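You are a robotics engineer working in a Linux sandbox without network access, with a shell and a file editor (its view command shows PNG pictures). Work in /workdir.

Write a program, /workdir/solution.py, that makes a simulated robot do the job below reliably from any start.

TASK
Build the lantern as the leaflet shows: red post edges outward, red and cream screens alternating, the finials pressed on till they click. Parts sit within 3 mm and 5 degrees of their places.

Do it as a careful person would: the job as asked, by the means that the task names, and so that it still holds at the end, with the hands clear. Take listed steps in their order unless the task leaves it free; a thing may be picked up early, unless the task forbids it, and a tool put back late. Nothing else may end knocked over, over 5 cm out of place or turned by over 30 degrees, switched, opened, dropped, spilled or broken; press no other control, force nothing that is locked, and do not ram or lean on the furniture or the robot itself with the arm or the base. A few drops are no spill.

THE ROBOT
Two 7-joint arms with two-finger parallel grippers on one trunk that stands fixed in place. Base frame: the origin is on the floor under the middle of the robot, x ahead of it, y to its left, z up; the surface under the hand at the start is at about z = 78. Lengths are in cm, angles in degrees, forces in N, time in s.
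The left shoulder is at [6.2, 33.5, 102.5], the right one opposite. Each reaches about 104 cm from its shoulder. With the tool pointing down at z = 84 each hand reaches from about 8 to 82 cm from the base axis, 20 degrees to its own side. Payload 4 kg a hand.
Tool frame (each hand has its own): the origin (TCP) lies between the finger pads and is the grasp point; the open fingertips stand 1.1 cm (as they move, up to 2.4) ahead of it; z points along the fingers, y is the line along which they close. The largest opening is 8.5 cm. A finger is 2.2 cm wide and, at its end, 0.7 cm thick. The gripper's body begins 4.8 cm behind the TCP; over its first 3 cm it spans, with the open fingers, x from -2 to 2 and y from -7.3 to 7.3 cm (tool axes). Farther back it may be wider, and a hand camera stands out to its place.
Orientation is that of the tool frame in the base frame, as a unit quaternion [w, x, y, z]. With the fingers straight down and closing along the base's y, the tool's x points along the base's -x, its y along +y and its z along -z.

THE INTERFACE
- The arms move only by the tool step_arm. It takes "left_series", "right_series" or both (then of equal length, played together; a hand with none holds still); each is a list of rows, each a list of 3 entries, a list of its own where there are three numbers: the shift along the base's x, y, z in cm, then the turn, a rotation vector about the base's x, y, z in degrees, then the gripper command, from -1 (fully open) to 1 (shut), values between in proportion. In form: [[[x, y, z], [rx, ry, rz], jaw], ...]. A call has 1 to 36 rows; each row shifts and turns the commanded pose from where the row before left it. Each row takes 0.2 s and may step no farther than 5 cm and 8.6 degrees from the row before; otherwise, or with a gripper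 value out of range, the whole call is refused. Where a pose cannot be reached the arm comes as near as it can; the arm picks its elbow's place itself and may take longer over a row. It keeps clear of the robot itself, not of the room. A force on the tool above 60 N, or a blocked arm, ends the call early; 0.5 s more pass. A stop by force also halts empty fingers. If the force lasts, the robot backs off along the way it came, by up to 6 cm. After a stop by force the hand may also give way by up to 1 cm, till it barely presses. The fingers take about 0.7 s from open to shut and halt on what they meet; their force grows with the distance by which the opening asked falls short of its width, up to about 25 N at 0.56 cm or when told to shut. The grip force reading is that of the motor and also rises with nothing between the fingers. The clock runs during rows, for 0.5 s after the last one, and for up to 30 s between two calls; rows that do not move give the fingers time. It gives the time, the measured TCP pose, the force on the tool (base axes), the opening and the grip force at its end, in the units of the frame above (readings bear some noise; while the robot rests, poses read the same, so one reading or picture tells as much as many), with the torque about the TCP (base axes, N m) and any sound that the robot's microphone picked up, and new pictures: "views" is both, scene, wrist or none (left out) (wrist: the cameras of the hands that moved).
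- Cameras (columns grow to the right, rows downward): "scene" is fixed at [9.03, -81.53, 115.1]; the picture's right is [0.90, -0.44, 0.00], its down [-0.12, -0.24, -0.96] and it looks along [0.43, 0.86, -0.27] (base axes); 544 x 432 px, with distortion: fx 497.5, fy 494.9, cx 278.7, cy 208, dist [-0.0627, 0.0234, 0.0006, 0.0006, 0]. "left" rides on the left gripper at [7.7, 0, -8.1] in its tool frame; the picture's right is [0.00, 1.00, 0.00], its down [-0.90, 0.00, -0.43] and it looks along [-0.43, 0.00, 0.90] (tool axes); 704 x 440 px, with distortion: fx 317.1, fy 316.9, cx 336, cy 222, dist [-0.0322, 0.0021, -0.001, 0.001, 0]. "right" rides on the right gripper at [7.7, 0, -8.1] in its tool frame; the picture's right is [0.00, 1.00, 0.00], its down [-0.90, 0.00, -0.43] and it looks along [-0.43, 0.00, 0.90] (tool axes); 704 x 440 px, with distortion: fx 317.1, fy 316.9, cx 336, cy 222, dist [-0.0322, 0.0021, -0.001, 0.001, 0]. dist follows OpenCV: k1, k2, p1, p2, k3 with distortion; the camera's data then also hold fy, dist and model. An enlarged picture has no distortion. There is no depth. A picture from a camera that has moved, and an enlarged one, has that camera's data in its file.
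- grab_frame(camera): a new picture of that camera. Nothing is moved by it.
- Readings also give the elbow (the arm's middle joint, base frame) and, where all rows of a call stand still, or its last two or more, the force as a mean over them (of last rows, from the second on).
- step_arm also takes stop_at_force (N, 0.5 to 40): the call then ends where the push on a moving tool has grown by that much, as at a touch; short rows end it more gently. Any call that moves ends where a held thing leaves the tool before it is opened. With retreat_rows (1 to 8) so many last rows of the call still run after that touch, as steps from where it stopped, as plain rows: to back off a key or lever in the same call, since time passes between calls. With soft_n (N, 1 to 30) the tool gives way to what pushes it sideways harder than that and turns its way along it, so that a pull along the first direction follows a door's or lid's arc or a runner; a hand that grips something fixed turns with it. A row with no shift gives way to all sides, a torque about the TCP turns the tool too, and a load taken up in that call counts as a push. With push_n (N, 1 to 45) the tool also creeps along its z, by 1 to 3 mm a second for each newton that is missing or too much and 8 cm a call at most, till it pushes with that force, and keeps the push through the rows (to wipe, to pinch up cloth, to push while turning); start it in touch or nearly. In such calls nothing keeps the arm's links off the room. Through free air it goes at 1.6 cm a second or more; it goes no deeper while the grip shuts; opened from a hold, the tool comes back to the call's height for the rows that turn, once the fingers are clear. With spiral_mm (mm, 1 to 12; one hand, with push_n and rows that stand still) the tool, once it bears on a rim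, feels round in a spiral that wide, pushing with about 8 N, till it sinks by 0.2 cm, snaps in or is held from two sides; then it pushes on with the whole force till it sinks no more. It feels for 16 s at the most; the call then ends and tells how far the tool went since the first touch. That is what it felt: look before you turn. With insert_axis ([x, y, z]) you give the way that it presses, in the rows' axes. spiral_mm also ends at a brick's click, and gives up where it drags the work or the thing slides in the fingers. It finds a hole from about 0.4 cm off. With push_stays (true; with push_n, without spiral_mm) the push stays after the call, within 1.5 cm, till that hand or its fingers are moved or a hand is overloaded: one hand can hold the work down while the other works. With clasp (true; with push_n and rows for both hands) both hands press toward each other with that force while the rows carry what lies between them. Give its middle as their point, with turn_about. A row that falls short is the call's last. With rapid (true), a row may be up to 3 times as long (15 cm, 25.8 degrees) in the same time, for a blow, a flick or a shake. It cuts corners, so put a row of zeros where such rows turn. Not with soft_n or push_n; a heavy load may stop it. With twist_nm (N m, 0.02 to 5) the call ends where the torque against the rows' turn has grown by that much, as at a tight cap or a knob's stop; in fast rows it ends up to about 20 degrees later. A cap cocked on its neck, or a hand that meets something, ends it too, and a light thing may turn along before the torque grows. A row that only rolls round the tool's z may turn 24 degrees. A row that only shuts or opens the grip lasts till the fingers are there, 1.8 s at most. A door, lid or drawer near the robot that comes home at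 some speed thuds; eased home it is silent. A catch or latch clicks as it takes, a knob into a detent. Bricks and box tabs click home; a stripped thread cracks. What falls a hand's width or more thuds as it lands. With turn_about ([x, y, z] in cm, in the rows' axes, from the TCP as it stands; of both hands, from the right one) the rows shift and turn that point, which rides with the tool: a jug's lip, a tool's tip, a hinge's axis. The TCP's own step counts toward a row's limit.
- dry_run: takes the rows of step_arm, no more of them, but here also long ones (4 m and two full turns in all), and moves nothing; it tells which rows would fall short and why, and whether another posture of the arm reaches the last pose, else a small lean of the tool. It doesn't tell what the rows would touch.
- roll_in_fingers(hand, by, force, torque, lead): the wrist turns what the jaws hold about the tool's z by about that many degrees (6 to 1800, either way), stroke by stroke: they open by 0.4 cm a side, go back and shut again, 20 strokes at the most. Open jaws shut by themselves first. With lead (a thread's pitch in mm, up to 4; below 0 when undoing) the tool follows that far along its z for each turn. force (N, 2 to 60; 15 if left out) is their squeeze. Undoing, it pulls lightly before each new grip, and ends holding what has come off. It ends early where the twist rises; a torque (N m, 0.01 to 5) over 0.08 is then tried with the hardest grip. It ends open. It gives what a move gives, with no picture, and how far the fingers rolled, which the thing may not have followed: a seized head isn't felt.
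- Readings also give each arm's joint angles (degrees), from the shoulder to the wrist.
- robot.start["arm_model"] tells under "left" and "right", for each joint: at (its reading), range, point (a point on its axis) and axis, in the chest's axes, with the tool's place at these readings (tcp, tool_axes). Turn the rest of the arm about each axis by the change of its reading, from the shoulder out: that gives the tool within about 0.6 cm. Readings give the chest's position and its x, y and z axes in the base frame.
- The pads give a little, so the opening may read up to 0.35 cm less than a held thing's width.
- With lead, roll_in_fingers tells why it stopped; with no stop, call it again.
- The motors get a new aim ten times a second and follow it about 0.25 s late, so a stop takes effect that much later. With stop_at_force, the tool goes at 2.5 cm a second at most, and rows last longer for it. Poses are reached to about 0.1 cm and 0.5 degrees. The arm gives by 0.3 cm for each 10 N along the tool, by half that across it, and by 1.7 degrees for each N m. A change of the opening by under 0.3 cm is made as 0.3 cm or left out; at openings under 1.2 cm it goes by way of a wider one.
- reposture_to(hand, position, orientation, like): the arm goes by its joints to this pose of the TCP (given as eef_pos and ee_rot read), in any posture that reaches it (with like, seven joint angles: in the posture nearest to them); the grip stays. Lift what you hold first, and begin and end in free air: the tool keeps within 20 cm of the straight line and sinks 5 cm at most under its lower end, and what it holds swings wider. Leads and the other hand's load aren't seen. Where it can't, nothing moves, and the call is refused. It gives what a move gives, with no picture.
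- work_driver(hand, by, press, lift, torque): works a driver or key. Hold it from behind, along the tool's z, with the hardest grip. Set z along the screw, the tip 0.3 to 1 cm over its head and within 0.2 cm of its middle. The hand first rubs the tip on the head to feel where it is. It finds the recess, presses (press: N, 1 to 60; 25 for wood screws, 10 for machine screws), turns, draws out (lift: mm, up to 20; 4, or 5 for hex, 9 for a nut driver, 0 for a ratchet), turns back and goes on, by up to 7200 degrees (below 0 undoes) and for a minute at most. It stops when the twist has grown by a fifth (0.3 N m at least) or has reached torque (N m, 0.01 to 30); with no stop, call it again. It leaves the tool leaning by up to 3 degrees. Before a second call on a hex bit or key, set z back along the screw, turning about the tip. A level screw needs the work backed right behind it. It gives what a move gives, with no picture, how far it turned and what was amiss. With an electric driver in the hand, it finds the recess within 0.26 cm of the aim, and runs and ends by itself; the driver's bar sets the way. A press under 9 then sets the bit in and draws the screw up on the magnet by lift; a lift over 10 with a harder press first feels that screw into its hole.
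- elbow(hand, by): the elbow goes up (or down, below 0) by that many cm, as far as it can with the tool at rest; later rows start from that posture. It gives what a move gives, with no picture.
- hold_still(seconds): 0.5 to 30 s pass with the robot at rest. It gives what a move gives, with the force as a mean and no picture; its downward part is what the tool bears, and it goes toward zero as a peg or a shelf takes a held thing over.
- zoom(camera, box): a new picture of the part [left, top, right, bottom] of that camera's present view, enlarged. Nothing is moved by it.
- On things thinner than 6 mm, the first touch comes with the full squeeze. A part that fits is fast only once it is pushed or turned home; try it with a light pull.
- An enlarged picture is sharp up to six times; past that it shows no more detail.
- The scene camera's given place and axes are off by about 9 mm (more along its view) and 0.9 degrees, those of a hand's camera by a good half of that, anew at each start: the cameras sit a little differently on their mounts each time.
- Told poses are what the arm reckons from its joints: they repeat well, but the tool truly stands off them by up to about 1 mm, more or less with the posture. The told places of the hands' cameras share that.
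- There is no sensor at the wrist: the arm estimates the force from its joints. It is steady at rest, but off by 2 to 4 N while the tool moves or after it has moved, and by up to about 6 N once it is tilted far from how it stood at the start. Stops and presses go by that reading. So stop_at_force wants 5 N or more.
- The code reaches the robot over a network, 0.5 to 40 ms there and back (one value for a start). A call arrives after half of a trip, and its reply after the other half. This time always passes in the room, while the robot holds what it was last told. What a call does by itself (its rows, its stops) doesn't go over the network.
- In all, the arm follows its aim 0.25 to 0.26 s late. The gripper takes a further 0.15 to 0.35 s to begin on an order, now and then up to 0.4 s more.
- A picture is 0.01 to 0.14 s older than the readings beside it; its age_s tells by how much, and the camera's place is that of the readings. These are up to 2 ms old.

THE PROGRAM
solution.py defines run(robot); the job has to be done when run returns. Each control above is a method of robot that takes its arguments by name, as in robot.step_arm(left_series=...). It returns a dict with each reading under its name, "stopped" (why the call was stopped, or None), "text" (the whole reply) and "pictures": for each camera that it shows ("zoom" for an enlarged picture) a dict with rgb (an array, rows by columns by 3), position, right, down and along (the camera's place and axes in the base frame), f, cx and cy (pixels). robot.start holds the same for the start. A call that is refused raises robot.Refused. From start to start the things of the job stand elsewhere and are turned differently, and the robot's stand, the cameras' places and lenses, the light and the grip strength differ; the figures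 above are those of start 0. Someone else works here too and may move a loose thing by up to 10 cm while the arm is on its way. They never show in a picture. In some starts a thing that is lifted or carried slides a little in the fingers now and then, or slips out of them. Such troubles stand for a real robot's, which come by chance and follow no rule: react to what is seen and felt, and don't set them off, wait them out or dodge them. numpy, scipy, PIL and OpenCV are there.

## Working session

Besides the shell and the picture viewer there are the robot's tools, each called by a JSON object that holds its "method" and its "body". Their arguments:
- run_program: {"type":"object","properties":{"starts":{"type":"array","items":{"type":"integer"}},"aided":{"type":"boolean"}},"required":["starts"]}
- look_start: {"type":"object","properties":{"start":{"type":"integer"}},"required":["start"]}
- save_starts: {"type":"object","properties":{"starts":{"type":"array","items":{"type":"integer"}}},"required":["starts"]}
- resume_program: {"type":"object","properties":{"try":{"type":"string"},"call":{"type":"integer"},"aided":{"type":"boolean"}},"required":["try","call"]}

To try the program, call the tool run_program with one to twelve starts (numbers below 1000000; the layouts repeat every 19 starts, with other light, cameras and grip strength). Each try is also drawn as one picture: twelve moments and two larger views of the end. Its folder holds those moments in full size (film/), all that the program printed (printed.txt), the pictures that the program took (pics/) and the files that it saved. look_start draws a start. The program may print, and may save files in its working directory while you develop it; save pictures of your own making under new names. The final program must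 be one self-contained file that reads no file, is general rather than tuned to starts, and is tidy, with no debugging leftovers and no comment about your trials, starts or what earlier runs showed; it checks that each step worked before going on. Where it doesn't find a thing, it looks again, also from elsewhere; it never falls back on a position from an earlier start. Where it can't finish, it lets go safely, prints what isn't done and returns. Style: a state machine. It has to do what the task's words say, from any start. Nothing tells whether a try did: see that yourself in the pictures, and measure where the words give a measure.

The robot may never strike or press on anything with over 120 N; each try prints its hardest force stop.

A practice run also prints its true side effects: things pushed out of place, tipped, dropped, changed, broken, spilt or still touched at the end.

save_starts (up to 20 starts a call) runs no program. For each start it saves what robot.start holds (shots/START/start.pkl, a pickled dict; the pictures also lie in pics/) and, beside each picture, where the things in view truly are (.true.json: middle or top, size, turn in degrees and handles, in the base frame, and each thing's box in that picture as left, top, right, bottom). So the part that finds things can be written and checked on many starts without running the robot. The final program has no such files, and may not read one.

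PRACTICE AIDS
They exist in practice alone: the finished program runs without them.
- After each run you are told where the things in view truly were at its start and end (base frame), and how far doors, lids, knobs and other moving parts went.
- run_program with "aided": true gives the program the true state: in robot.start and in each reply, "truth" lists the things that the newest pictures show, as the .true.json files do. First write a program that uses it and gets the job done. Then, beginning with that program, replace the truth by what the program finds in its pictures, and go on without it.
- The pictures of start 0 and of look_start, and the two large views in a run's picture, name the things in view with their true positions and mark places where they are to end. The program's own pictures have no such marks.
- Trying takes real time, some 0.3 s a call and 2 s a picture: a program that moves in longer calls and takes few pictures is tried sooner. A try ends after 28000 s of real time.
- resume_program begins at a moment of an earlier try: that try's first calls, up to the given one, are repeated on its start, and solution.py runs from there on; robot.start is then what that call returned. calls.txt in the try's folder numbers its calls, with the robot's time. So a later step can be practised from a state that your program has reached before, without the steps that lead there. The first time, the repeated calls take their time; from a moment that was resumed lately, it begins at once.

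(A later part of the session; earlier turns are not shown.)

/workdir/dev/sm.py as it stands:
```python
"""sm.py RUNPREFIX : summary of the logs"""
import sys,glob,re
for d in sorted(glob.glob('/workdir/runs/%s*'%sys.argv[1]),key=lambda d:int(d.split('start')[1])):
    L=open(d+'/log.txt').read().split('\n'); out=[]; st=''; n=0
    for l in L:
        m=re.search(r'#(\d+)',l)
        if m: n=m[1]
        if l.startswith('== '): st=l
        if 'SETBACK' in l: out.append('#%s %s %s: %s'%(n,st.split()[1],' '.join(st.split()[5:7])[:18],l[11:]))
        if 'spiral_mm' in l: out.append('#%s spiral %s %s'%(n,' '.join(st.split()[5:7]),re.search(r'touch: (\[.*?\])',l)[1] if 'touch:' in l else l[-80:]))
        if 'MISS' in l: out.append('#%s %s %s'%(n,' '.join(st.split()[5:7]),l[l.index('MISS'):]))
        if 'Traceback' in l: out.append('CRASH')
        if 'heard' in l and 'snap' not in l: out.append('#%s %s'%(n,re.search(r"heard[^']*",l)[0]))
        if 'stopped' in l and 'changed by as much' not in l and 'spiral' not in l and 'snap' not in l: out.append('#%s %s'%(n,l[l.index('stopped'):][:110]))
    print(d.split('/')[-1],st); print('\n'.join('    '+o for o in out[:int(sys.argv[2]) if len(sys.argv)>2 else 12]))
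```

{"method": "run_program", "body": {"starts": [23,25,21,30,31,32,33,34,35,36,37,38], "aided": true}}

```text
start 23: the program ran to its end; ended at 977 s after 646 calls; force stops 0; side effects: none; picture: runs/022_start23/film.png
truly, at the start (base frame, cm): lantern base middle [47.3, -2.3, 79.3], turned 7.0 degrees; battery candle middle [41.2, 8.5, 80.6], turned 175.0 degrees; top ring middle [40.2, -25.5, 80.5], turned -94.0 degrees; lantern post middle [48.0, 32.1, 86.7], turned -90.0 degrees; lantern screen middle [52.3, -31.4, 84.7], turned -94.0 degrees; lantern post middle [48.0, 25.1, 86.7], turned -90.0 degrees; lantern screen middle [53.0, -21.1, 84.7], turned -94.0 degrees; lantern post middle [48.0, 18.1, 86.7], turned -90.0 degrees; lantern screen middle [57.5, -21.3, 84.7], turned -94.0 degrees; lantern post middle [55.0, 32.1, 86.7], turned -90.0 degrees; lantern screen middle [56.8, -31.7, 84.7], turned -94.0 degrees; lantern post middle [55.0, 25.1, 86.7], turned -90.0 degrees; lantern screen middle [61.3, -32.0, 84.7], turned -94.0 degrees; lantern post middle [55.0, 18.1, 86.7], turned -90.0 degrees; lantern screen middle [62.0, -21.6, 84.7], turned -94.0 degrees; brass finial middle [34.4, 35.7, 79.7], turned 109.0 degrees
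truly, at the end (base frame, cm): lantern base middle [47.3, -2.3, 79.3], turned 7.0 degrees; battery candle middle [47.3, -2.3, 83.2], turned 112.0 degrees; top ring middle [47.3, -2.3, 93.2], turned -113.0 degrees; lantern post middle [44.2, -9.5, 87.0], turned -113.0 degrees; lantern screen middle [52.8, 2.0, 86.6], turned -53.0 degrees; lantern post middle [55.1, -1.3, 87.1], turned 7.0 degrees; lantern screen middle [53.7, -4.9, 86.6], turned -113.0 degrees; lantern post middle [52.0, -8.5, 87.1], turned -53.0 degrees; lantern screen middle [48.2, -9.1, 86.6], turned -173.0 degrees; lantern post middle [42.5, 4.0, 87.1], turned 127.0 degrees; lantern screen middle [46.5, 4.6, 86.6], turned -173.0 degrees; lantern post middle [39.4, -3.2, 87.0], turned -173.0 degrees; lantern screen middle [40.9, 0.5, 86.6], turned -113.0 degrees; lantern post middle [50.3, 5.0, 87.0], turned 67.0 degrees; lantern screen middle [41.7, -6.4, 86.6], turned -53.0 degrees; brass finial middle [55.3, -1.3, 95.0], turned 113.0 degrees
carry: the left arm can't change its posture
take: the finial is not where it was
choose: no finial can be taken
the lantern is built

start 25: the program ran to its end; ended at 932 s after 587 calls; force stops 0; side effects: none; picture: runs/022_start25/film.png
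truly, at the start (base frame, cm): lantern base middle [50.1, -6.9, 79.3], turned -89.0 degrees; battery candle middle [28.9, 5.6, 82.0], turned -28.0 degrees; top ring middle [34.4, -34.2, 80.5], turned -92.0 degrees; lantern post middle [43.0, 27.1, 86.7], turned -90.0 degrees; lantern screen middle [46.7, -39.7, 84.7], turned -92.0 degrees; lantern post middle [43.0, 20.1, 86.7], turned -90.0 degrees; lantern screen middle [47.0, -29.3, 84.7], turned -92.0 degrees; lantern post middle [43.0, 13.1, 86.7], turned -90.0 degrees; lantern screen middle [51.5, -29.5, 84.7], turned -92.0 degrees; lantern post middle [50.0, 27.1, 86.7], turned -90.0 degrees; lantern screen middle [51.2, -39.9, 84.7], turned -92.0 degrees; lantern post middle [50.0, 20.1, 86.7], turned -90.0 degrees; lantern screen middle [55.7, -40.0, 84.7], turned -92.0 degrees; lantern post middle [50.0, 13.1, 86.7], turned -90.0 degrees; lantern screen middle [56.0, -29.6, 84.7], turned -92.0 degrees; brass finial middle [38.7, 27.1, 79.7], turned 40.0 degrees
truly, at the end (base frame, cm): lantern base middle [49.2, -5.8, 79.3], turned -90.0 degrees; battery candle middle [49.2, -5.7, 83.2], turned -119.0 degrees; top ring middle [49.2, -5.8, 93.2], turned -90.0 degrees; lantern post middle [42.4, -9.7, 87.0], turned -150.0 degrees; lantern screen middle [52.6, 0.2, 86.6], turned -30.0 degrees; lantern post middle [49.2, -13.7, 87.0], turned -90.0 degrees; lantern post middle [56.0, -9.7, 87.1], turned -30.0 degrees; lantern screen middle [52.7, -11.8, 86.6], turned -149.0 degrees; lantern post middle [42.4, -1.9, 87.1], turned 150.0 degrees; lantern screen middle [45.7, 0.2, 86.6], turned -150.0 degrees; lantern post middle [49.2, 2.1, 87.0], turned 90.0 degrees; lantern screen middle [42.3, -5.8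, 86.6], turned -90.0 degrees; lantern post middle [56.0, -1.9, 87.0], turned 31.0 degrees; lantern screen middle [45.8, -11.8, 86.6], turned -31.0 degrees; brass finial middle [42.2, -1.8, 95.0], turned 30.0 degrees; brass finial middle [49.2, 2.2, 95.0], turned -165.0 degrees
take: the finial is not where it was
the lantern is built

start 21: the program ran to its end; ended at 837 s after 549 calls; force stops 0; side effects: none; picture: runs/022_start21/film.png
truly, at the start (base frame, cm): lantern base middle [41.6, -2.2, 79.3], turned 87.0 degrees; battery candle middle [42.4, 17.0, 82.8], turned -156.0 degrees; top ring middle [39.3, -26.0, 80.5], turned -92.0 degrees; lantern post middle [48.0, 32.1, 86.7], turned -90.0 degrees; lantern screen middle [51.7, -31.5, 84.7], turned -92.0 degrees; lantern post middle [48.0, 25.1, 86.7], turned -90.0 degrees; lantern screen middle [52.0, -21.1, 84.7], turned -92.0 degrees; lantern post middle [48.0, 18.1, 86.7], turned -90.0 degrees; lantern screen middle [56.5, -21.2, 84.7], turned -92.0 degrees; lantern post middle [55.0, 32.1, 86.7], turned -90.0 degrees; lantern screen middle [56.2, -31.6, 84.7], turned -92.0 degrees; lantern post middle [55.0, 25.1, 86.7], turned -90.0 degrees; lantern screen middle [60.7, -31.7, 84.7], turned -92.0 degrees; lantern post middle [55.0, 18.1, 86.7], turned -90.0 degrees; lantern screen middle [61.0, -21.3, 84.7], turned -92.0 degrees; brass finial middle [34.0, 33.5, 80.0], turned -90.0 degrees
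truly, at the end (base frame, cm): lantern base middle [41.6, -2.2, 79.3], turned 87.0 degrees; battery candle middle [41.6, -2.4, 83.2], turned -159.0 degrees; top ring middle [41.6, -2.3, 93.2], turned -93.0 degrees; lantern post middle [48.7, 1.3, 87.0], turned 27.0 degrees; lantern screen middle [45.4, 3.6, 86.6], turned -33.0 degrees; lantern post middle [41.2, -10.1, 87.0], turned -93.0 degrees; lantern screen middle [48.6, -2.6, 86.6], turned -93.0 degrees; lantern post middle [48.2, -6.5, 87.1], turned -33.0 degrees; lantern screen middle [44.8, -8.4, 86.6], turned -153.0 degrees; lantern post middle [35.1, 2.1, 87.1], turned 147.0 degrees; lantern screen middle [38.6, 4.0, 86.6], turned -153.0 degrees; lantern post middle [42.1, 5.6, 87.0], turned 87.0 degrees; lantern screen middle [34.8, -1.8, 86.6], turned -93.0 degrees; lantern post middle [34.6, -5.8, 87.0], turned -153.0 degrees; lantern screen middle [37.8, -8.0, 86.6], turned -33.0 degrees; brass finial middle [34.5, -5.8, 95.0], turned -93.0 degrees
the lantern is built

start 30: the program ran to its end; ended at 845 s after 542 calls; force stops 0; side effects: none; picture: runs/022_start30/film.png
truly, at the start (base frame, cm): lantern base middle [39.2, -9.1, 79.3], turned -171.0 degrees; battery candle middle [35.9, 5.4, 82.0], turned 93.0 degrees; top ring middle [40.1, -33.8, 80.5], turned -88.0 degrees; lantern post middle [48.0, 27.2, 86.7], turned -90.0 degrees; lantern screen middle [52.8, -38.4, 84.7], turned -88.0 degrees; lantern post middle [48.0, 20.2, 86.7], turned -90.0 degrees; lantern screen middle [52.4, -28.0, 84.7], turned -88.0 degrees; lantern post middle [48.0, 13.2, 86.7], turned -90.0 degrees; lantern screen middle [56.9, -27.8, 84.7], turned -88.0 degrees; lantern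 post middle [55.0, 27.2, 86.7], turned -90.0 degrees; lantern screen middle [57.3, -38.2, 84.7], turned -88.0 degrees; lantern post middle [55.0, 20.2, 86.7], turned -90.0 degrees; lantern screen middle [61.8, -38.0, 84.7], turned -88.0 degrees; lantern post middle [55.0, 13.2, 86.7], turned -90.0 degrees; lantern screen middle [61.4, -27.7, 84.7], turned -88.0 degrees; brass finial middle [31.4, 27.9, 79.7], turned -39.0 degrees
truly, at the end (base frame, cm): lantern base middle [39.2, -9.1, 79.3], turned -171.0 degrees; battery candle middle [39.1, -9.1, 83.2], turned 102.0 degrees; top ring middle [39.2, -9.0, 93.2], turned -111.0 degrees; lantern post middle [47.0, -7.8, 87.0], turned 9.0 degrees; lantern screen middle [44.6, -4.6, 86.6], turned -51.0 degrees; lantern post middle [36.4, -16.4, 87.0], turned -111.0 degrees; lantern screen middle [45.7, -11.5, 86.6], turned -111.0 degrees; lantern post middle [44.2, -15.2, 87.1], turned -51.0 degrees; lantern screen middle [40.3, -15.9, 86.6], turned -171.0 degrees; lantern post middle [34.3, -2.9, 87.1], turned 129.0 degrees; lantern screen middle [38.2, -2.2, 86.6], turned -171.0 degrees; lantern post middle [42.1, -1.7, 87.0], turned 69.0 degrees; lantern screen middle [32.8, -6.5, 86.6], turned -111.0 degrees; lantern post middle [31.5, -10.2, 87.0], turned -171.0 degrees; lantern screen middle [33.8, -13.4, 86.6], turned -51.0 degrees; brass finial middle [31.3, -10.3, 95.0], turned 158.0 degrees
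insert: the left hand fell short
the lantern is built

start 31: the program ran to its end; ended at 1216 s after 767 calls; force stops 0; side effects: none; picture: runs/022_start31/film.png
truly, at the start (base frame, cm): lantern base middle [43.0, -1.4, 79.3], turned -91.0 degrees; battery candle middle [32.0, 22.4, 82.8], turned -45.0 degrees; top ring middle [39.4, -25.2, 80.5], turned -90.0 degrees; lantern post middle [48.0, 32.1, 86.7], turned -90.0 degrees; lantern screen middle [51.9, -30.4, 84.7], turned -90.0 degrees; lantern post middle [48.0, 25.1, 86.7], turned -90.0 degrees; lantern screen middle [51.8, -20.0, 84.7], turned -90.0 degrees; lantern post middle [48.0, 18.1, 86.7], turned -90.0 degrees; lantern screen middle [56.3, -19.9, 84.7], turned -90.0 degrees; lantern post middle [55.0, 32.1, 86.7], turned -90.0 degrees; lantern screen middle [56.4, -30.3, 84.7], turned -90.0 degrees; lantern post middle [55.0, 25.1, 86.7], turned -90.0 degrees; lantern screen middle [60.9, -30.3, 84.7], turned -90.0 degrees; lantern post middle [55.0, 18.1, 86.7], turned -90.0 degrees; lantern screen middle [60.8, -19.9, 84.7], turned -90.0 degrees; brass finial middle [34.5, 32.3, 79.7], turned 169.0 degrees
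truly, at the end (base frame, cm): lantern base middle [43.0, -1.4, 79.3], turned -91.0 degrees; battery candle middle [42.9, -1.5, 83.2], turned -31.0 degrees; top ring middle [43.0, -1.4, 93.2], turned -91.0 degrees; lantern post middle [49.9, 2.5, 87.0], turned 29.0 degrees; lantern screen middle [46.6, 4.6, 86.6], turned -31.0 degrees; lantern post middle [42.9, -9.3, 87.0], turned -91.0 degrees; lantern post middle [49.8, -5.4, 87.1], turned -31.0 degrees; lantern screen middle [46.3, -7.5, 86.6], turned -151.0 degrees; lantern post middle [36.3, 2.7, 87.1], turned 149.0 degrees; lantern screen middle [39.7, 4.8, 86.6], turned 29.0 degrees; lantern post middle [43.2, 6.5, 87.0], turned 89.0 degrees; lantern screen middle [36.1, -1.4, 86.6], turned -91.0 degrees; lantern post middle [36.1, -5.2, 87.0], turned -151.0 degrees; lantern screen middle [39.5, -7.4, 86.6], turned -30.0 degrees; brass finial middle [42.9, -9.4, 95.0], turned 165.0 degrees; brass finial middle [36.0, -5.3, 95.0], turned 164.0 degrees
take: the finial is not where it was
the lantern is built

start 32: the program ran to its end; ended at 975 s after 611 calls; force stops 0; side effects: none; picture: runs/022_start32/film.png
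truly, at the start (base frame, cm): lantern base middle [55.6, -6.6, 79.3], turned -89.0 degrees; battery candle middle [43.7, 15.9, 82.8], turned 137.0 degrees; top ring middle [49.3, -34.5, 80.5], turned -87.0 degrees; lantern post middle [58.0, 27.1, 86.7], turned -90.0 degrees; lantern screen middle [62.1, -39.0, 84.7], turned -87.0 degrees; lantern post middle [58.0, 20.1, 86.7], turned -90.0 degrees; lantern screen middle [61.6, -28.6, 84.7], turned -87.0 degrees; lantern post middle [58.0, 13.1, 86.7], turned -90.0 degrees; lantern screen middle [66.1, -28.4, 84.7], turned -87.0 degrees; lantern post middle [65.0, 27.1, 86.7], turned -90.0 degrees; lantern screen middle [66.6, -38.8, 84.7], turned -87.0 degrees; lantern post middle [65.0, 20.1, 86.7], turned -90.0 degrees; lantern screen middle [71.1, -38.6, 84.7], turned -87.0 degrees; lantern post middle [65.0, 13.1, 86.7], turned -90.0 degrees; lantern screen middle [70.5, -28.2, 84.7], turned -87.0 degrees; brass finial middle [41.6, 29.2, 79.7], turned 55.0 degrees
truly, at the end (base frame, cm): lantern base middle [51.4, -3.8, 79.3], turned -85.0 degrees; battery candle middle [51.5, -3.7, 83.2], turned 7.0 degrees; top ring middle [51.4, -3.9, 93.2], turned -85.0 degrees; lantern post middle [57.9, 0.6, 87.0], turned 35.0 degrees; lantern screen middle [58.3, -3.3, 86.6], turned -85.0 degrees; lantern post middle [52.0, -11.7, 87.0], turned -87.0 degrees; lantern screen middle [54.4, 2.5, 86.6], turned -26.0 degrees; lantern post middle [58.4, -7.2, 87.1], turned -25.0 degrees; lantern screen middle [47.5, 1.9, 86.6], turned -145.0 degrees; lantern post middle [50.8, 4.0, 87.0], turned 95.0 degrees; lantern screen middle [55.4, -9.6, 86.6], turned -145.0 degrees; lantern post middle [44.9, -8.3, 87.0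], turned -146.0 degrees; lantern screen middle [48.4, -10.1, 86.6], turned -24.0 degrees; lantern post middle [44.3, -0.5, 87.1], turned 155.0 degrees; lantern screen middle [44.5, -4.5, 86.6], turned -86.0 degrees; brass finial middle [44.8, -8.4, 95.0], turned 79.0 degrees
the lantern is built

start 33: the program ran to its end; ended at 939 s after 599 calls; force stops 0; side effects: none; picture: runs/022_start33/film.png
truly, at the start (base frame, cm): lantern base middle [48.5, -2.0, 79.3], turned -82.0 degrees; battery candle middle [34.1, 14.8, 82.8], turned -128.0 degrees; top ring middle [39.4, -27.0, 80.5], turned -91.0 degrees; lantern post middle [48.0, 32.1, 86.7], turned -90.0 degrees; lantern screen middle [51.8, -32.4, 84.7], turned -91.0 degrees; lantern post middle [48.0, 25.1, 86.7], turned -90.0 degrees; lantern screen middle [52.0, -22.0, 84.7], turned -91.0 degrees; lantern post middle [48.0, 18.1, 86.7], turned -90.0 degrees; lantern screen middle [56.5, -22.1, 84.7], turned -91.0 degrees; lantern post middle [55.0, 32.1, 86.7], turned -90.0 degrees; lantern screen middle [56.3, -32.5, 84.7], turned -91.0 degrees; lantern post middle [55.0, 25.1, 86.7], turned -90.0 degrees; lantern screen middle [60.8, -32.6, 84.7], turned -91.0 degrees; lantern post middle [55.0, 18.1, 86.7], turned -90.0 degrees; lantern screen middle [61.0, -22.2, 84.7], turned -91.0 degrees; brass finial middle [34.0, 33.5, 80.0], turned -90.0 degrees
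truly, at the end (base frame, cm): lantern base middle [48.5, -2.0, 79.3], turned -82.0 degrees; battery candle middle [48.4, -2.0, 83.2], turned -119.0 degrees; top ring middle [48.5, -2.0, 93.2], turned -82.0 degrees; lantern post middle [54.7, 2.9, 87.0], turned 38.0 degrees; lantern post middle [49.6, -9.8, 87.1], turned -82.0 degrees; lantern screen middle [51.2, 4.5, 86.6], turned -22.0 degrees; lantern post middle [55.8, -4.9, 87.0], turned -22.0 degrees; lantern screen middle [44.2, 3.5, 86.6], turned -141.0 degrees; lantern post middle [41.2, 0.9, 87.0], turned 157.0 degrees; lantern screen middle [52.8, -7.4, 86.6], turned -142.0 degrees; lantern post middle [47.4, 5.8, 87.1], turned 98.0 degrees; lantern screen middle [45.9, -8.4, 86.6], turned -22.0 degrees; lantern post middle [42.3, -6.8, 87.0], turned -141.0 degrees; lantern screen middle [41.7, -2.9, 86.6], turned -82.0 degrees; brass finial middle [55.9, -5.0, 95.0], turned -100.0 degrees; brass finial middle [47.4, 6.0, 95.0], turned -126.0 degrees
take: the finial is not where it was
the lantern is built

start 34: the program ran to its end; ended at 927 s after 606 calls; force stops 0; side effects: none; picture: runs/022_start34/film.png
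truly, at the start (base frame, cm): lantern base middle [53.2, -1.9, 79.3], turned 168.0 degrees; battery candle middle [36.4, 15.3, 82.8], turned 11.0 degrees; top ring middle [39.8, -27.2, 80.5], turned -95.0 degrees; lantern post middle [48.0, 32.1, 86.7], turned -90.0 degrees; lantern screen middle [51.8, -33.5, 84.7], turned -95.0 degrees; lantern post middle [48.0, 25.1, 86.7], turned -90.0 degrees; lantern screen middle [52.8, -23.1, 84.7], turned -95.0 degrees; lantern post middle [48.0, 18.1, 86.7], turned -90.0 degrees; lantern screen middle [57.2, -23.5, 84.7], turned -95.0 degrees; lantern post middle [55.0, 32.1, 86.7], turned -90.0 degrees; lantern screen middle [56.3, -33.9, 84.7], turned -95.0 degrees; lantern post middle [55.0, 25.1, 86.7], turned -90.0 degrees; lantern screen middle [60.8, -34.3, 84.7], turned -95.0 degrees; lantern post middle [55.0, 18.1, 86.7], turned -90.0 degrees; lantern screen middle [61.7, -23.9, 84.7], turned -95.0 degrees; brass finial middle [34.0, 33.5, 80.0], turned -90.0 degrees
truly, at the end (base frame, cm): lantern base middle [51.4, -2.6, 79.3], turned 169.0 degrees; battery candle middle [51.4, -2.4, 83.2], turned -75.0 degrees; top ring middle [51.4, -2.6, 93.2], turned -71.0 degrees; lantern post middle [46.2, -8.5, 87.0], turned -131.0 degrees; lantern screen middle [58.0, -0.2, 86.6], turned -71.0 degrees; lantern post middle [53.9, -10.0, 87.1], turned -70.0 degrees; lantern screen middle [52.7, 4.3, 86.6], turned -11.0 degrees; lantern post middle [59.1, -4.1, 87.0], turned -11.0 degrees; lantern screen middle [46.1, 2.0, 86.6], turned -131.0 degrees; lantern post middle [43.7, -1.1, 87.0], turned 169.0 degrees; lantern screen middle [56.6, -7.1, 86.6], turned -131.0 degrees; lantern post middle [48.8, 4.9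, 87.1], turned 109.0 degrees; lantern screen middle [50.1, -9.3, 86.6], turned 169.0 degrees; lantern post middle [56.6, 3.4, 87.0], turned 49.0 degrees; lantern screen middle [44.7, -4.8, 86.6], turned -71.0 degrees; brass finial middle [56.7, 3.5, 95.0], turned -70.0 degrees
take: the finial is not where it was
relay: the part slipped out of the fingers
the lantern is built

start 35: the program ran to its end; ended at 728 s after 568 calls; force stops 0; side effects: none; picture: runs/022_start35/film.png
truly, at the start (base frame, cm): lantern base middle [48.1, -2.1, 79.3], turned -179.0 degrees; battery candle middle [32.1, 18.7, 82.8], turned 37.0 degrees; top ring middle [38.8, -30.0, 80.5], turned -89.0 degrees; lantern post middle [48.0, 32.1, 86.7], turned -90.0 degrees; lantern screen middle [51.4, -34.8, 84.7], turned -89.0 degrees; lantern post middle [48.0, 25.1, 86.7], turned -90.0 degrees; lantern screen middle [51.2, -24.4, 84.7], turned -89.0 degrees; lantern post middle [48.0, 18.1, 86.7], turned -90.0 degrees; lantern screen middle [55.7, -24.3, 84.7], turned -89.0 degrees; lantern post middle [55.0, 32.1, 86.7], turned -90.0 degrees; lantern screen middle [55.9, -34.7, 84.7], turned -89.0 degrees; lantern post middle [55.0, 25.1, 86.7], turned -90.0 degrees; lantern screen middle [60.4, -34.6, 84.7], turned -89.0 degrees; lantern post middle [55.0, 18.1, 86.7], turned -90.0 degrees; lantern screen middle [60.2, -24.2, 84.7], turned -89.0 degrees; brass finial middle [32.2, 28.5, 79.7], turned 87.0 degrees
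truly, at the end (base frame, cm): lantern base middle [48.1, -2.1, 79.3], turned -179.0 degrees; battery candle middle [48.0, -2.2, 83.2], turned 144.0 degrees; top ring middle [38.8, -30.0, 80.5], turned -89.0 degrees; lantern post middle [44.3, -8.9, 87.0], turned -119.0 degrees; lantern screen middle [51.4, -34.8, 84.7], turned -89.0 degrees; lantern post middle [56.0, -2.0, 87.0], turned 0.0 degrees; lantern screen middle [51.2, -24.4, 84.7], turned -89.0 degrees; lantern post middle [52.2, -8.8, 87.0], turned -59.0 degrees; lantern screen middle [55.7, -24.3, 84.7], turned -89.0 degrees; lantern post middle [55.0, 32.2, 86.7], turned -89.0 degrees; lantern screen middle [55.9, -34.7, 84.7], turned -89.0 degrees; lantern post middle [40.3, -2.1, 87.0], turned -179.0 degrees; lantern screen middle [60.4, -34.6, 84.7], turned -89.0 degrees; lantern post middle [51.9, 4.8, 87.0], turned 61.0 degrees; lantern screen middle [60.2, -24.2, 84.7], turned -89.0 degrees; brass finial middle [32.5, 28.5, 79.7], turned -1.0 degrees
insert: the post does not go in
insert: the post does not go in
insert: the post does not go in
insert: the post does not go in
insert: the post does not go in
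insert: the post does not go in
insert: the post does not go in
not done: post not in place, red screen not in place, red screen not in place, red screen not in place, cream screen not in place, cream screen not in place, cream screen not in place, ring not in place, finial not in place, finial not in place, finial not in place, finial not in place, finial not in place, finial not in place

start 36: the program ran to its end; ended at 1034 s after 685 calls; force stops 0; side effects: none; picture: runs/022_start36/film.png
truly, at the start (base frame, cm): lantern base middle [46.8, -6.9, 79.3], turned 93.0 degrees; battery candle middle [37.7, 3.0, 80.0], turned -178.0 degrees; top ring middle [38.9, -32.8, 80.5], turned -89.0 degrees; lantern post middle [48.0, 27.1, 86.7], turned -90.0 degrees; lantern screen middle [51.5, -37.7, 84.7], turned -89.0 degrees; lantern post middle [48.0, 20.1, 86.7], turned -90.0 degrees; lantern screen middle [51.3, -27.3, 84.7], turned -89.0 degrees; lantern post middle [48.0, 13.1, 86.7], turned -90.0 degrees; lantern screen middle [55.8, -27.3, 84.7], turned -89.0 degrees; lantern post middle [55.0, 27.1, 86.7], turned -90.0 degrees; lantern screen middle [56.0, -37.7, 84.7], turned -89.0 degrees; lantern post middle [55.0, 20.1, 86.7], turned -90.0 degrees; lantern screen middle [60.5, -37.6, 84.7], turned -89.0 degrees; lantern post middle [55.0, 13.1, 86.7], turned -90.0 degrees; lantern screen middle [60.3, -27.2, 84.7], turned -89.0 degrees; brass finial middle [36.0, 30.0, 79.7], turned -69.0 degrees
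truly, at the end (base frame, cm): lantern base middle [46.8, -6.9, 79.3], turned 93.0 degrees; battery candle middle [46.8, -6.9, 83.2], turned 177.0 degrees; top ring middle [46.8, -6.9, 93.2], turned -87.0 degrees; lantern post middle [40.2, -11.2, 87.0], turned -147.0 degrees; lantern post middle [47.2, -14.7, 87.1], turned -86.0 degrees; lantern screen middle [49.9, -0.7, 86.6], turned -26.0 degrees; lantern post middle [53.8, -10.4, 87.0], turned -25.0 degrees; lantern screen middle [43.0, -1.0, 86.6], turned 34.0 degrees; lantern post middle [39.8, -3.3, 87.0], turned 156.0 degrees; lantern screen middle [50.5, -12.7, 86.6], turned -147.0 degrees; lantern post middle [46.3, 1.0, 87.1], turned 91.0 degrees; lantern screen middle [43.7, -13.1, 86.6], turned -26.0 degrees; lantern post middle [53.4, -2.5, 87.0], turned 34.0 degrees; lantern screen middle [39.9, -7.4, 86.6], turned -87.0 degrees; brass finial middle [40.1, -11.3, 95.0], turned 153.0 degrees; brass finial middle [53.9, -10.5, 95.0], turned -162.0 degrees
take: the candle is not where it was
the lantern is built

start 37: the program ran to its end; ended at 925 s after 591 calls; force stops 0; side effects: none; picture: runs/022_start37/film.png
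truly, at the start (base frame, cm): lantern base middle [39.5, -1.2, 79.3], turned 108.0 degrees; battery candle middle [38.0, 18.1, 82.8], turned -79.0 degrees; top ring middle [38.9, -28.1, 80.5], turned -87.0 degrees; lantern post middle [48.1, 31.6, 86.7], turned -89.0 degrees; lantern screen middle [51.6, -32.7, 84.7], turned -87.0 degrees; lantern post middle [48.2, 24.6, 86.7], turned -89.0 degrees; lantern screen middle [51.1, -22.3, 84.7], turned -87.0 degrees; lantern post middle [48.3, 17.6, 86.7], turned -89.0 degrees; lantern screen middle [55.6, -22.1, 84.7], turned -87.0 degrees; lantern post middle [55.1, 31.7, 86.7], turned -89.0 degrees; lantern screen middle [56.1, -32.5, 84.7], turned -87.0 degrees; lantern post middle [55.2, 24.7, 86.7], turned -89.0 degrees; lantern screen middle [60.6, -32.2, 84.7], turned -87.0 degrees; lantern post middle [55.3, 17.7, 86.7], turned -89.0 degrees; lantern screen middle [60.1, -21.8, 84.7], turned -87.0 degrees; brass finial middle [32.5, 27.4, 79.7], turned -44.0 degrees
truly, at the end (base frame, cm): lantern base middle [39.5, -1.2, 79.3], turned 108.0 degrees; battery candle middle [39.4, -1.2, 83.2], turned -76.0 degrees; top ring middle [39.5, -1.2, 93.2], turned -72.0 degrees; lantern post middle [34.2, -7.0, 87.0], turned -132.0 degrees; lantern screen middle [46.2, 1.0, 86.6], turned -72.0 degrees; lantern post middle [47.2, -2.8, 87.0], turned -12.0 degrees; lantern screen middle [41.0, 5.7, 86.6], turned -12.0 degrees; lantern post middle [42.0, -8.7, 87.1], turned -73.0 degrees; lantern screen middle [34.4, 3.5, 86.6], turned -132.0 degrees; lantern post middle [37.1, 6.3, 87.1], turned 108.0 degrees; lantern screen middle [44.8, -5.8, 86.6], turned -132.0 degrees; lantern post middle [31.8, 0.5,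 87.0], turned 168.0 degrees; lantern screen middle [38.0, -7.9, 86.6], turned -12.0 degrees; lantern post middle [44.8, 4.7, 87.0], turned 48.0 degrees; lantern screen middle [32.9, -3.2, 86.6], turned -72.0 degrees; brass finial middle [31.7, 0.5, 95.0], turned 32.0 degrees
insert: the left hand fell short
the lantern is built

start 38: the program ran to its end; ended at 1036 s after 684 calls; force stops 0; side effects: none; picture: runs/022_start38/film.png
truly, at the start (base frame, cm): lantern base middle [44.6, -2.9, 79.3], turned 13.0 degrees; battery candle middle [39.5, 8.4, 80.0], turned -16.0 degrees; top ring middle [40.1, -27.8, 80.5], turned -95.0 degrees; lantern post middle [48.0, 32.1, 86.7], turned -90.0 degrees; lantern screen middle [52.1, -34.0, 84.7], turned -95.0 degrees; lantern post middle [48.0, 25.1, 86.7], turned -90.0 degrees; lantern screen middle [52.9, -23.6, 84.7], turned -95.0 degrees; lantern post middle [48.0, 18.1, 86.7], turned -90.0 degrees; lantern screen middle [57.4, -24.0, 84.7], turned -95.0 degrees; lantern post middle [55.0, 32.1, 86.7], turned -90.0 degrees; lantern screen middle [56.6, -34.3, 84.7], turned -95.0 degrees; lantern post middle [55.0, 25.1, 86.7], turned -90.0 degrees; lantern screen middle [61.1, -34.7, 84.7], turned -95.0 degrees; lantern post middle [55.0, 18.1, 86.7], turned -90.0 degrees; lantern screen middle [61.9, -24.3, 84.7], turned -95.0 degrees; brass finial middle [32.2, 19.0, 79.7], turned -72.0 degrees
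truly, at the end (base frame, cm): lantern base middle [44.6, -2.9, 79.3], turned 13.0 degrees; battery candle middle [44.7, -2.9, 83.2], turned 76.0 degrees; top ring middle [44.6, -2.9, 93.2], turned -107.0 degrees; lantern post middle [42.4, -10.4, 87.0], turned -107.0 degrees; lantern screen middle [49.7, 1.8, 86.6], turned -47.0 degrees; lantern post middle [52.2, -1.1, 87.1], turned 14.0 degrees; lantern screen middle [51.3, -4.8, 86.6], turned -106.0 degrees; lantern post middle [50.0, -8.6, 87.0], turned -47.0 degrees; lantern screen middle [46.3, -9.7, 86.6], turned -166.0 degrees; lantern post middle [39.2, 2.8, 87.0], turned 133.0 degrees; lantern screen middle [43.1, 3.8, 86.6], turned -166.0 degrees; lantern post middle [37.0, -4.7, 87.1], turned -167.0 degrees; lantern screen middle [38.0, -0.9, 86.6], turned -106.0 degrees; lantern post middle [46.9, 4.6, 87.0], turned 74.0 degrees; lantern screen middle [39.7, -7.7, 86.6], turned -47.0 degrees; brass finial middle [50.1, -8.7, 95.1], turned -17.0 degrees
take: the finial is not where it was
relay: the part slipped out of the fingers
press: the finial did not click
press: the finial did not click
press: the finial did not click
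press: the finial did not click
press: the finial did not click
press: the finial did not click
not done: finial not pressed home, finial not pressed home, finial not pressed home
```

```bash
cd /workdir; python3 dev/sm.py 022 14 | cut -c1-200; cat dev/lg.sh
```

```text
022_start21 == FINISH #545 t830 real1444  

022_start23 == FINISH #642 t971 real1644  
    #216 red screen@30 MISS 1 sunk 0.00 falls {np.float64(-0.01): np.float64(0.0)}
    #267 red screen@150 MISS 1 sunk 0.00 falls {np.float64(0.07): np.float64(0.01)}
    #276 red screen@150 MISS 2 sunk 0.07 falls {np.float64(0.04): np.float64(0.0)}
    #433 CARRY finial@0: the left arm can't change its posture
    #526 TAKE finial@180 FINIAL: the finial is not where it was
    #560 CHOOSE finial@120: no finial can be taken
022_start25 == FINISH #583 t925 real1508  
    #234 red screen@30 MISS 1 sunk 0.00 falls {np.float64(0.41): np.float64(0.04)}
    #504 TAKE finial@120 FINIAL: the finial is not where it was
022_start30 == FINISH #538 t838 real1414  
    #456 INSERT finial@180: the left hand fell short
022_start31 == FINISH #763 t1210 real1891  
    #240 red screen@-90 MISS 1 sunk 0.00 falls {np.float64(0.05): np.float64(0.01)}
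    #270 red screen@150 MISS 1 sunk 0.00 falls {np.float64(0.04): np.float64(0.0)}
    #279 red screen@150 MISS 2 sunk 0.04 falls {np.float64(0.06): np.float64(0.0)}
    #288 red screen@150 MISS 3 sunk 0.06 falls {np.float64(0.04): np.float64(0.0)}
    #318 cream screen@-30 MISS 1 sunk 0.00 falls {np.float64(0.0): np.float64(0.0)}
    #327 cream screen@-30 MISS 2 sunk 0.00 falls {np.float64(-0.01): np.float64(0.0)}
    #336 cream screen@-30 MISS 3 sunk -0.01 falls {np.float64(0.0): np.float64(0.0)}
    #345 cream screen@-30 MISS 4 sunk 0.00 falls {np.float64(-0.01): np.float64(0.0)}
    #354 cream screen@-30 MISS 5 sunk -0.01 falls {np.float64(-0.02): np.float64(0.0)}
    #363 cream screen@-30 MISS 6 sunk -0.02 falls {np.float64(-0.02): np.float64(0.0)}
    #372 cream screen@-30 MISS 7 sunk -0.02 falls {np.float64(-0.01): np.float64(0.0)}
    #381 cream screen@-30 MISS 8 sunk -0.01 falls {np.float64(-0.01): np.float64(0.0)}
    #390 cream screen@-30 MISS 9 sunk -0.01 falls {np.float64(0.0): np.float64(0.0)}
    #399 cream screen@-30 MISS 10 sunk 0.00 falls {np.float64(0.02): np.float64(0.0)}
022_start32 == FINISH #607 t968 real1587  
    #367 cream screen@-150 MISS 1 sunk 0.00 falls {np.float64(-0.01): np.float64(0.0)}
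022_start33 == FINISH #595 t932 real1541  
    #521 TAKE finial@180 FINIAL: the finial is not where it was
022_start34 == FINISH #602 t921 real1550  
    #257 red screen@150 MISS 1 sunk 0.00 falls {np.float64(0.58): np.float64(0.06)}
    #287 red screen@-90 MISS 1 sunk 0.00 falls {np.float64(0.0): np.float64(0.0)}
    #413 TAKE finial@-60 FINIAL: the finial is not where it was
    #498 stopped in row 7 (left hand): the held thing left the tool; the commanded pose is now the measured one']
    #498 RELAY finial@120: the part slipped out of the fingers
022_start35 == FINISH #559 t712 real1214 post@120 
    #67 candle@0 MISS 1 sunk -0.90 falls {np.float64(0.05): np.float64(0.09)}
    #76 candle@0 MISS 2 sunk -0.90 falls {np.float64(0.04): np.float64(0.09), np.float64(1.54): 0.1}
    #85 candle@0 MISS 3 sunk -0.90 falls {np.float64(0.07): np.float64(0.1)}
    #95 candle@0 MISS 4 sunk -0.90 falls {np.float64(0.05): np.float64(0.09), np.float64(1.55): 0.1}
    #104 candle@0 MISS 5 sunk -0.90 falls {np.float64(0.06): np.float64(0.1)}
    #113 candle@0 MISS 6 sunk -0.90 falls {np.float64(0.05): np.float64(0.09), np.float64(1.55): 0.1}
    #123 candle@0 MISS 7 sunk -1.00 falls {np.float64(0.05): 0.1, np.float64(1.55): 0.1}
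    #132 candle@0 MISS 8 sunk -1.00 falls {np.float64(0.04): 0.1}
    #142 candle@0 MISS 9 sunk -1.00 falls {np.float64(0.06): 0.1, np.float64(1.56): 0.1}
    #151 candle@0 MISS 10 sunk -0.90 falls {np.float64(0.07): np.float64(0.1)}
    #161 candle@0 MISS 11 sunk -1.00 falls {np.float64(0.06): 0.1, np.float64(1.56): 0.1}
    #171 candle@0 MISS 12 sunk -1.00 falls {np.float64(0.05): 0.1, np.float64(1.55): 0.1}
    #180 candle@0 MISS 13 sunk -0.80 falls {np.float64(0.05): np.float64(0.08)}
    #190 candle@0 MISS 14 sunk -1.00 falls {np.float64(0.04): 0.1, np.float64(1.54): 0.1}
022_start36 == FINISH #681 t1028 real1670  
    #52 TAKE candle@0 CANDLE: the candle is not where it was
    #95 post@0 MISS 1 sunk 0.00 falls {np.float64(0.04): np.float64(0.0), np.float64(1.54): 0.1}
    #256 red screen@150 MISS 1 sunk 0.00 falls {np.float64(2.07): 0.1, np.float64(0.07): np.float64(0.01)}
    #265 red screen@150 MISS 2 sunk 0.07 falls {np.float64(2.05): 0.1, np.float64(0.05): np.float64(0.0)}
    #274 red screen@150 MISS 3 sunk 0.05 falls {np.float64(2.09): 0.1, np.float64(0.09): np.float64(0.0)}
    #283 red screen@150 MISS 4 sunk 0.09 falls {np.float64(2.06): 0.1, np.float64(0.06): np.float64(0.0)}
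    #292 red screen@150 MISS 5 sunk 0.06 falls {np.float64(2.07): 0.1, np.float64(0.07): np.float64(0.0)}
    #301 red screen@150 MISS 6 sunk 0.07 falls {np.float64(2.03): 0.1, np.float64(0.03): np.float64(0.0)}
    #374 cream screen@-30 MISS 1 sunk 0.00 falls {np.float64(2.1): 0.1, np.float64(0.1): np.float64(0.01)}
    #383 cream screen@-30 MISS 2 sunk 0.10 falls {np.float64(2.08): 0.1, np.float64(0.08): np.float64(0.0)}
    #392 cream screen@-30 MISS 3 sunk 0.08 falls {np.float64(2.07): 0.1, np.float64(0.07): np.float64(0.0)}
    #401 cream screen@-30 MISS 4 sunk 0.07 falls {np.float64(2.08): 0.1, np.float64(0.08): np.float64(0.0)}
022_start37 == FINISH #587 t917 real1515  
    #218 red screen@30 MISS 1 sunk 0.00 falls {np.float64(0.02): np.float64(0.0)}
    #313 cream screen@-30 MISS 1 sunk 0.00 falls {np.float64(-0.0): np.float64(0.0)}
    #440 INSERT finial@-120: the left hand fell short
022_start38 == FINISH #680 t1031 real1748 finial@180 
    #325 cream screen@-150 MISS 1 sunk 0.00 falls {np.float64(0.53): np.float64(0.05)}
    #365 TAKE finial@-60 FINIAL: the finial is not where it was
    #481 stopped in row 9 (left hand): the held thing left the tool; the commanded pose is now the measured one']
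    #481 RELAY finial@180: the part slipped out of the fingers
    #514 finial@180 MISS 1 sunk 0.00 falls {np.float64(-0.21): np.float64(0.02)}
    #522 finial@180 MISS 2 sunk -0.21 falls {np.float64(-0.2): np.float64(0.0)}
    #530 finial@180 MISS 3 sunk -0.20 falls {np.float64(-0.06): np.float64(0.01)}
    #540 finial@180 MISS 4 sunk -0.06 falls {np.float64(-0.17): np.float64(0.01)}
    #548 finial@180 MISS 5 sunk -0.17 falls {np.float64(-0.23): np.float64(0.01)}
    #556 finial@180 MISS 6 sunk -0.23 falls {np.float64(-0.08): np.float64(0.02)}
    #564 finial@180 MISS 7 sunk -0.08 falls {np.float64(-0.08): np.float64(0.0)}
    #638 PRESS finial@180: the finial did not click
    #646 PRESS finial@180: the finial did not click
    #654 PRESS finial@180: the finial did not click
#!/bin/bash
# lg.sh RUN FROM TO : log lines between calls
awk -v a=$2 -v b=$3 '{ if (match($0,/#[0-9]+/)) n=substr($0,RSTART+1,RLENGTH-1)+0; if (n>=a && n<=b) print }' /workdir/runs/$1/log.txt | grep -v "grab_frame\|zoom$" | sed -e "s/\[\"stopped in row \([0-9]*\).*the force on the tool changed.*/STOP\1/" -e "s/{'stop_at_force': \([0-9.]*\)}/f\1/" -e 's/array//g' -e 's/np\.//g' | cut -c1-${4:-200}
```

```bash
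cd /workdir; dev/lg.sh 022_start35 0 80 230
```

```text
== SURVEY #0 t0 real0  
  #1 t2 step r 6  [47.84, -25.63, 114.81] F [0.0, 0.6, -2.2] o 8.53 
  #2 t5 repo r 0  [47.8, -25.65, 114.75] F [1.1, 0.0, -1.8] o 8.53 
  #4 t7 step r 5  [44.79, -18.23, 111.27] F [1.3, 1.4, -3.4] o 8.53 
      gauge [0.81] -1.0876889302212889
      spot_base [0.42] (False, None)
  #7 t9 step l 6  [42.69, 20.58, 111.21] F [-0.2, 0.3, -1.0] o 8.53 
      gauge [0.95] 0.46506477486545394
      spot_base [0.97] (True, 'BASE [47.79 -2.24 80.7 ] az1 ln0.0 ERR[-0.31 -0.14  0.05] tyaw-179.0 ttilt0')
== CALIBRATE #8 t9 real10  
  #10 t12 step l 8  [38.97, 41.02, 110.5] F [-0.5, 0.9, -0.4] o 8.53 
  #12 t14 step r 6  [35.74, -25.42, 103.51] F [0.5, 0.2, -1.4] o 8.53 
  #15 t17 step r 14  [45.93, -24.52, 103.51] F [-0.4, 0.8, -1.1] o 8.53 
  #18 t20 step r 14  [46.85, -34.83, 103.5] F [0.4, 0.5, -1.9] o 8.53 
  #21 t24 step r 14  [36.59, -35.63, 103.53] F [1.7, 0.2, -2.5] o 8.53 
      spot_tray [0.63] (True_, 'SCREEN_TRAY [ 38.79 -29.89  78.  ] az2 ln0.0 ')
      spot_tray [0.63] (True_, 'SCREEN_TRAY [ 38.78 -29.88  78.  ] az2 ln0.0 ')
      spot_racked [0.67, 0.7, 0.52, 0.57, 0.61, 0.59] [('red', 2), ('cream', 2), ('cream', 2), ('red', 2), ('red', 2), ('cream', 1)]
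      calibrate [0.67, 0.7, 0.52, 0.57, 0.61, 0.59] ('mount', ([ 0.22, -0.14, -0.73]), ([-0.22, -0.1 ,  0.14]), 'wood', ([126.22, 108.83,  60.23], dtype=float32))
      refit_base [0.33, 0.35] (False, 'BASE [47.79 -2.24 80.7 ] az1 ln0.0 ERR[-0.31 -0.14  0.05] tyaw-179.0 ttilt0')
  #24 t33 step r 5  [38.99, -41.02, 110.49] F [0.3, 0.6, -2.0] o 8.53 
  #26 t35 step l 8  [38.85, 20.68, 103.41] F [-0.6, 0.4, -0.2] o 8.53 
  #29 t39 step l 14  [49.06, 18.39, 103.36] F [-1.5, 0.8, -0.4] o 8.53 
  #32 t42 step l 14  [51.4, 28.54, 103.4] F [-2.0, -0.3, -0.2] o 8.53 
  #35 t45 step l 14  [41.19, 30.89, 103.36] F [-1.5, 1.6, -0.5] o 8.53 
      spot_tray [0.9] (True_, 'POST_TRAY [51.52 25.08 78.  ] az0 ln0.0 ')
      spot_tray [0.9] (True_, 'POST_TRAY [51.52 25.08 78.  ] az0 ln0.0 ')
      spot_racked [0.74, 0.45, 0.78, 0.48, 0.77, 0.46, 0.8, 0.48] [(None, -89), (None, -89), (None, -89), (None, -88), (None, -88), (None, -89)]
      calibrate [0.74, 0.45, 0.78, 0.48, 0.77, 0.46, 0.8, 0.48] ('mount', ([-0.71,  0.28,  0.25]), ([ 0.07,  0.06, -0.14]), 'wood', ([150.13, 136.79,  84.45], dtype=float32))
      refit_base [0.36, 0.88] (True, 'BASE [48.39 -1.94 80.7 ] az2 ln0.0 ERR[0.29 0.16 0.05] tyaw-179.0 ttilt0')
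  #38 t58 step r 8  [41.14, -28.97, 108.39] F [0.1, -1.9, -0.9] o 8.53 
  #40 t59 step l 6  [38.26, 22.56, 104.35] F [-2.1, 0.7, -0.2] o 8.53 
      identify [0.85, 0.17, 0.15, 0.2] CANDLE [32.08 18.55 78.81] az-0 ln0.3 ERR[-0.01 -0.13  0.06] tyaw37.0 ttilt0
      identify [0.81, 0.31, 0.38, 0.31] FINIAL [39.88 33.44 78.8 ] az-0 ln0.2 ERR[7.68 4.94 0.33] tyaw87.0 ttilt90
      identify [0.57, 0.84, 0.45, 0.44] FINIAL [32.1  27.11 79.7 ] az89 ln90.1 ERR[-0.08 -0.15 -0.  ] tyaw87.0 ttilt90
      identify [0.47, 0.81, 0.42, 0.41] FINIAL [36.98 28.23 79.7 ] az-147 ln89.9 ERR[ 3.75 -0.95 -0.  ] tyaw87.0 ttilt90
      identify [0.52, 0.8, 0.44, 0.44] FINIAL [40.77 25.72 79.7 ] az11 ln89.9 ERR[ 9.79 -2.54 -0.  ] tyaw87.0 ttilt90
      identify [0.57, 0.96, 0.56, 0.59] FINIAL [38.24 11.96 78.9 ] az-49 ln89.9 ERR[  6.86 -17.47  -0.8 ] tyaw87.0 ttilt90
      identify [0.64, 0.95, 0.52, 0.57] FINIAL [34.29 11.47 78.9 ] az-81 ln89.9 ERR[  2.29 -18.25  -0.8 ] tyaw87.0 ttilt90
== NEXT #48 t59 real138  
== CHOOSE #48 t59 real138 candle@0 
== TAKE #48 t59 real139 candle@0 CANDLE [32.08 18.55 78.81] az-0 ln0.3 ERR[-0.01 -0.13  0.06] tyaw37.0 ttilt0 tool [32.09 18.58 83.66] fingers [-0. -0. -1.] cost 0.0 direct True
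  #50 t72 step l 36  [32.17, 18.58, 90.68] F [0.8, 1.9, 0.1] o 5.71 
  #51 t72 step l 1  [32.19, 18.6, 90.67] F [0.0, 1.6, 0.4] o 5.71 
      confirm [0.78] CANDLE [32.26 18.63 78.82] az-0 ln0.1 ERR[ 0.16 -0.08  0.07] tyaw37.0 ttilt0 moved [0.19 0.07 0.01]
  #54 t74 step l 4  [32.19, 18.56, 89.67] F [-0.8, 0.7, 0.0] o 5.71 
  #55 t78 step l 11 f8.0 [32.21, 18.66, 83.69] F [-1.1, 0.9, 0.3] o 5.71 
  #56 t79 step l 1  [32.21, 18.66, 83.7] F [-1.4, 0.9, 3.1] o 4.01 
  #57 t81 step l 6 f25 [32.2, 18.63, 86.68] F [-0.5, 0.6, -1.8] o 4.01 
== CARRY #57 t81 real153 candle@0 
  #59 t85 step l 16  [48.33, -1.94, 89.54] F [-1.2, 0.8, -0.2] o 4.01 
== ALIGN #59 t85 real157 candle@0 
      see_load [0.61] ('CANDLE [48.14 -2.15 85.56] az17 ln0.1 ERR[-0.06 -0.15  0.91] tyaw54.0 ttilt0', 'fall -0.90', 'slid', ([ 0.24, -0.15, -0.87]), ([-0.14,  0.  , -0.06]))
      refit_base [0.74] (True, 'BASE [48.23 -2.08 80.7 ] az1 ln0.0 ERR[0.13 0.02 0.05] tyaw-179.0 ttilt0')
     TRUE SLIDE 0.00
== INSERT #63 t85 real163 candle@0 
  #64 t87 step l 2  [48.43, -1.85, 88.7] F [-0.5, 0.3, -0.6] o 4.01 
  #65 t89 step l 8 f8.0 [48.42, -1.89, 85.53] F [-2.0, 0.7, 1.5] o 4.01 
      lower [] h 2.35 foot [ 0.   -0.02]
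  #66 t92 step l 12 f6.0 [48.34, -1.95, 84.13] F [-1.8, 0.0, 1.6] o 4.01 STOP12
      lower [] h 0.95 foot [-0.08 -0.08]
  #67 t94 step l 5 f30 [48.47, -1.82, 86.49] F [-0.5, 1.0, -2.0] o 4.01 
      withdraw [] MISS 1 sunk -0.90 falls {float64(0.05): float64(0.09)}
== CARRY #67 t94 real171 candle@0 
  #69 t96 step l 9  [48.49, -1.85, 88.69] F [-1.8, 1.4, -0.3] o 4.01 
== ALIGN #69 t96 real173 candle@0 
      see_load [0.47] ('CANDLE [48.27 -1.94 84.71] az17 ln0.2 ERR[-0.14 -0.03  0.96] tyaw54.0 ttilt0', 'fall -0.90', 'slid', ([ 0.24, -0.01, -0.87]), ([ 0.04, -0.  , -0.02]))
      refit_base [0.73] (True, 'BASE [48.24 -2.09 80.7 ] az1 ln0.0 ERR[0.14 0.01 0.05] tyaw-179.0 ttilt0')
     TRUE SLIDE 0.00
== INSERT #72 t96 real176 candle@0 
  #73 t98 step l 2  [48.52, -1.98, 88.67] F [-1.2, 0.7, 0.2] o 4.01 
  #74 t100 step l 8 f8.0 [48.53, -1.99, 85.62] F [-2.2, 1.4, 2.4] o 4.01 
      lower [] h 2.44 foot [0.08 0.01]
  #75 t101 step l 12 f6.0 [48.51, -1.98, 85.62] F [-1.7, 1.5, 0.5] o 4.01 STOP4
      lower [] h 2.44 foot [0.05 0.02]
  #76 t103 step l 5 f30 [48.57, -1.98, 88.04] F [-0.1, 0.8, -2.7] o 4.01 
      withdraw [] MISS 2 sunk -0.90 falls {float64(0.04): float64(0.09), float64(1.54): 0.1}
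== CARRY #76 t103 real184 candle@0 
  #78 t106 step l 9  [48.44, -1.98, 88.68] F [-0.2, 0.1, -0.3] o 4.01 
== ALIGN #78 t106 real186 candle@0 
```

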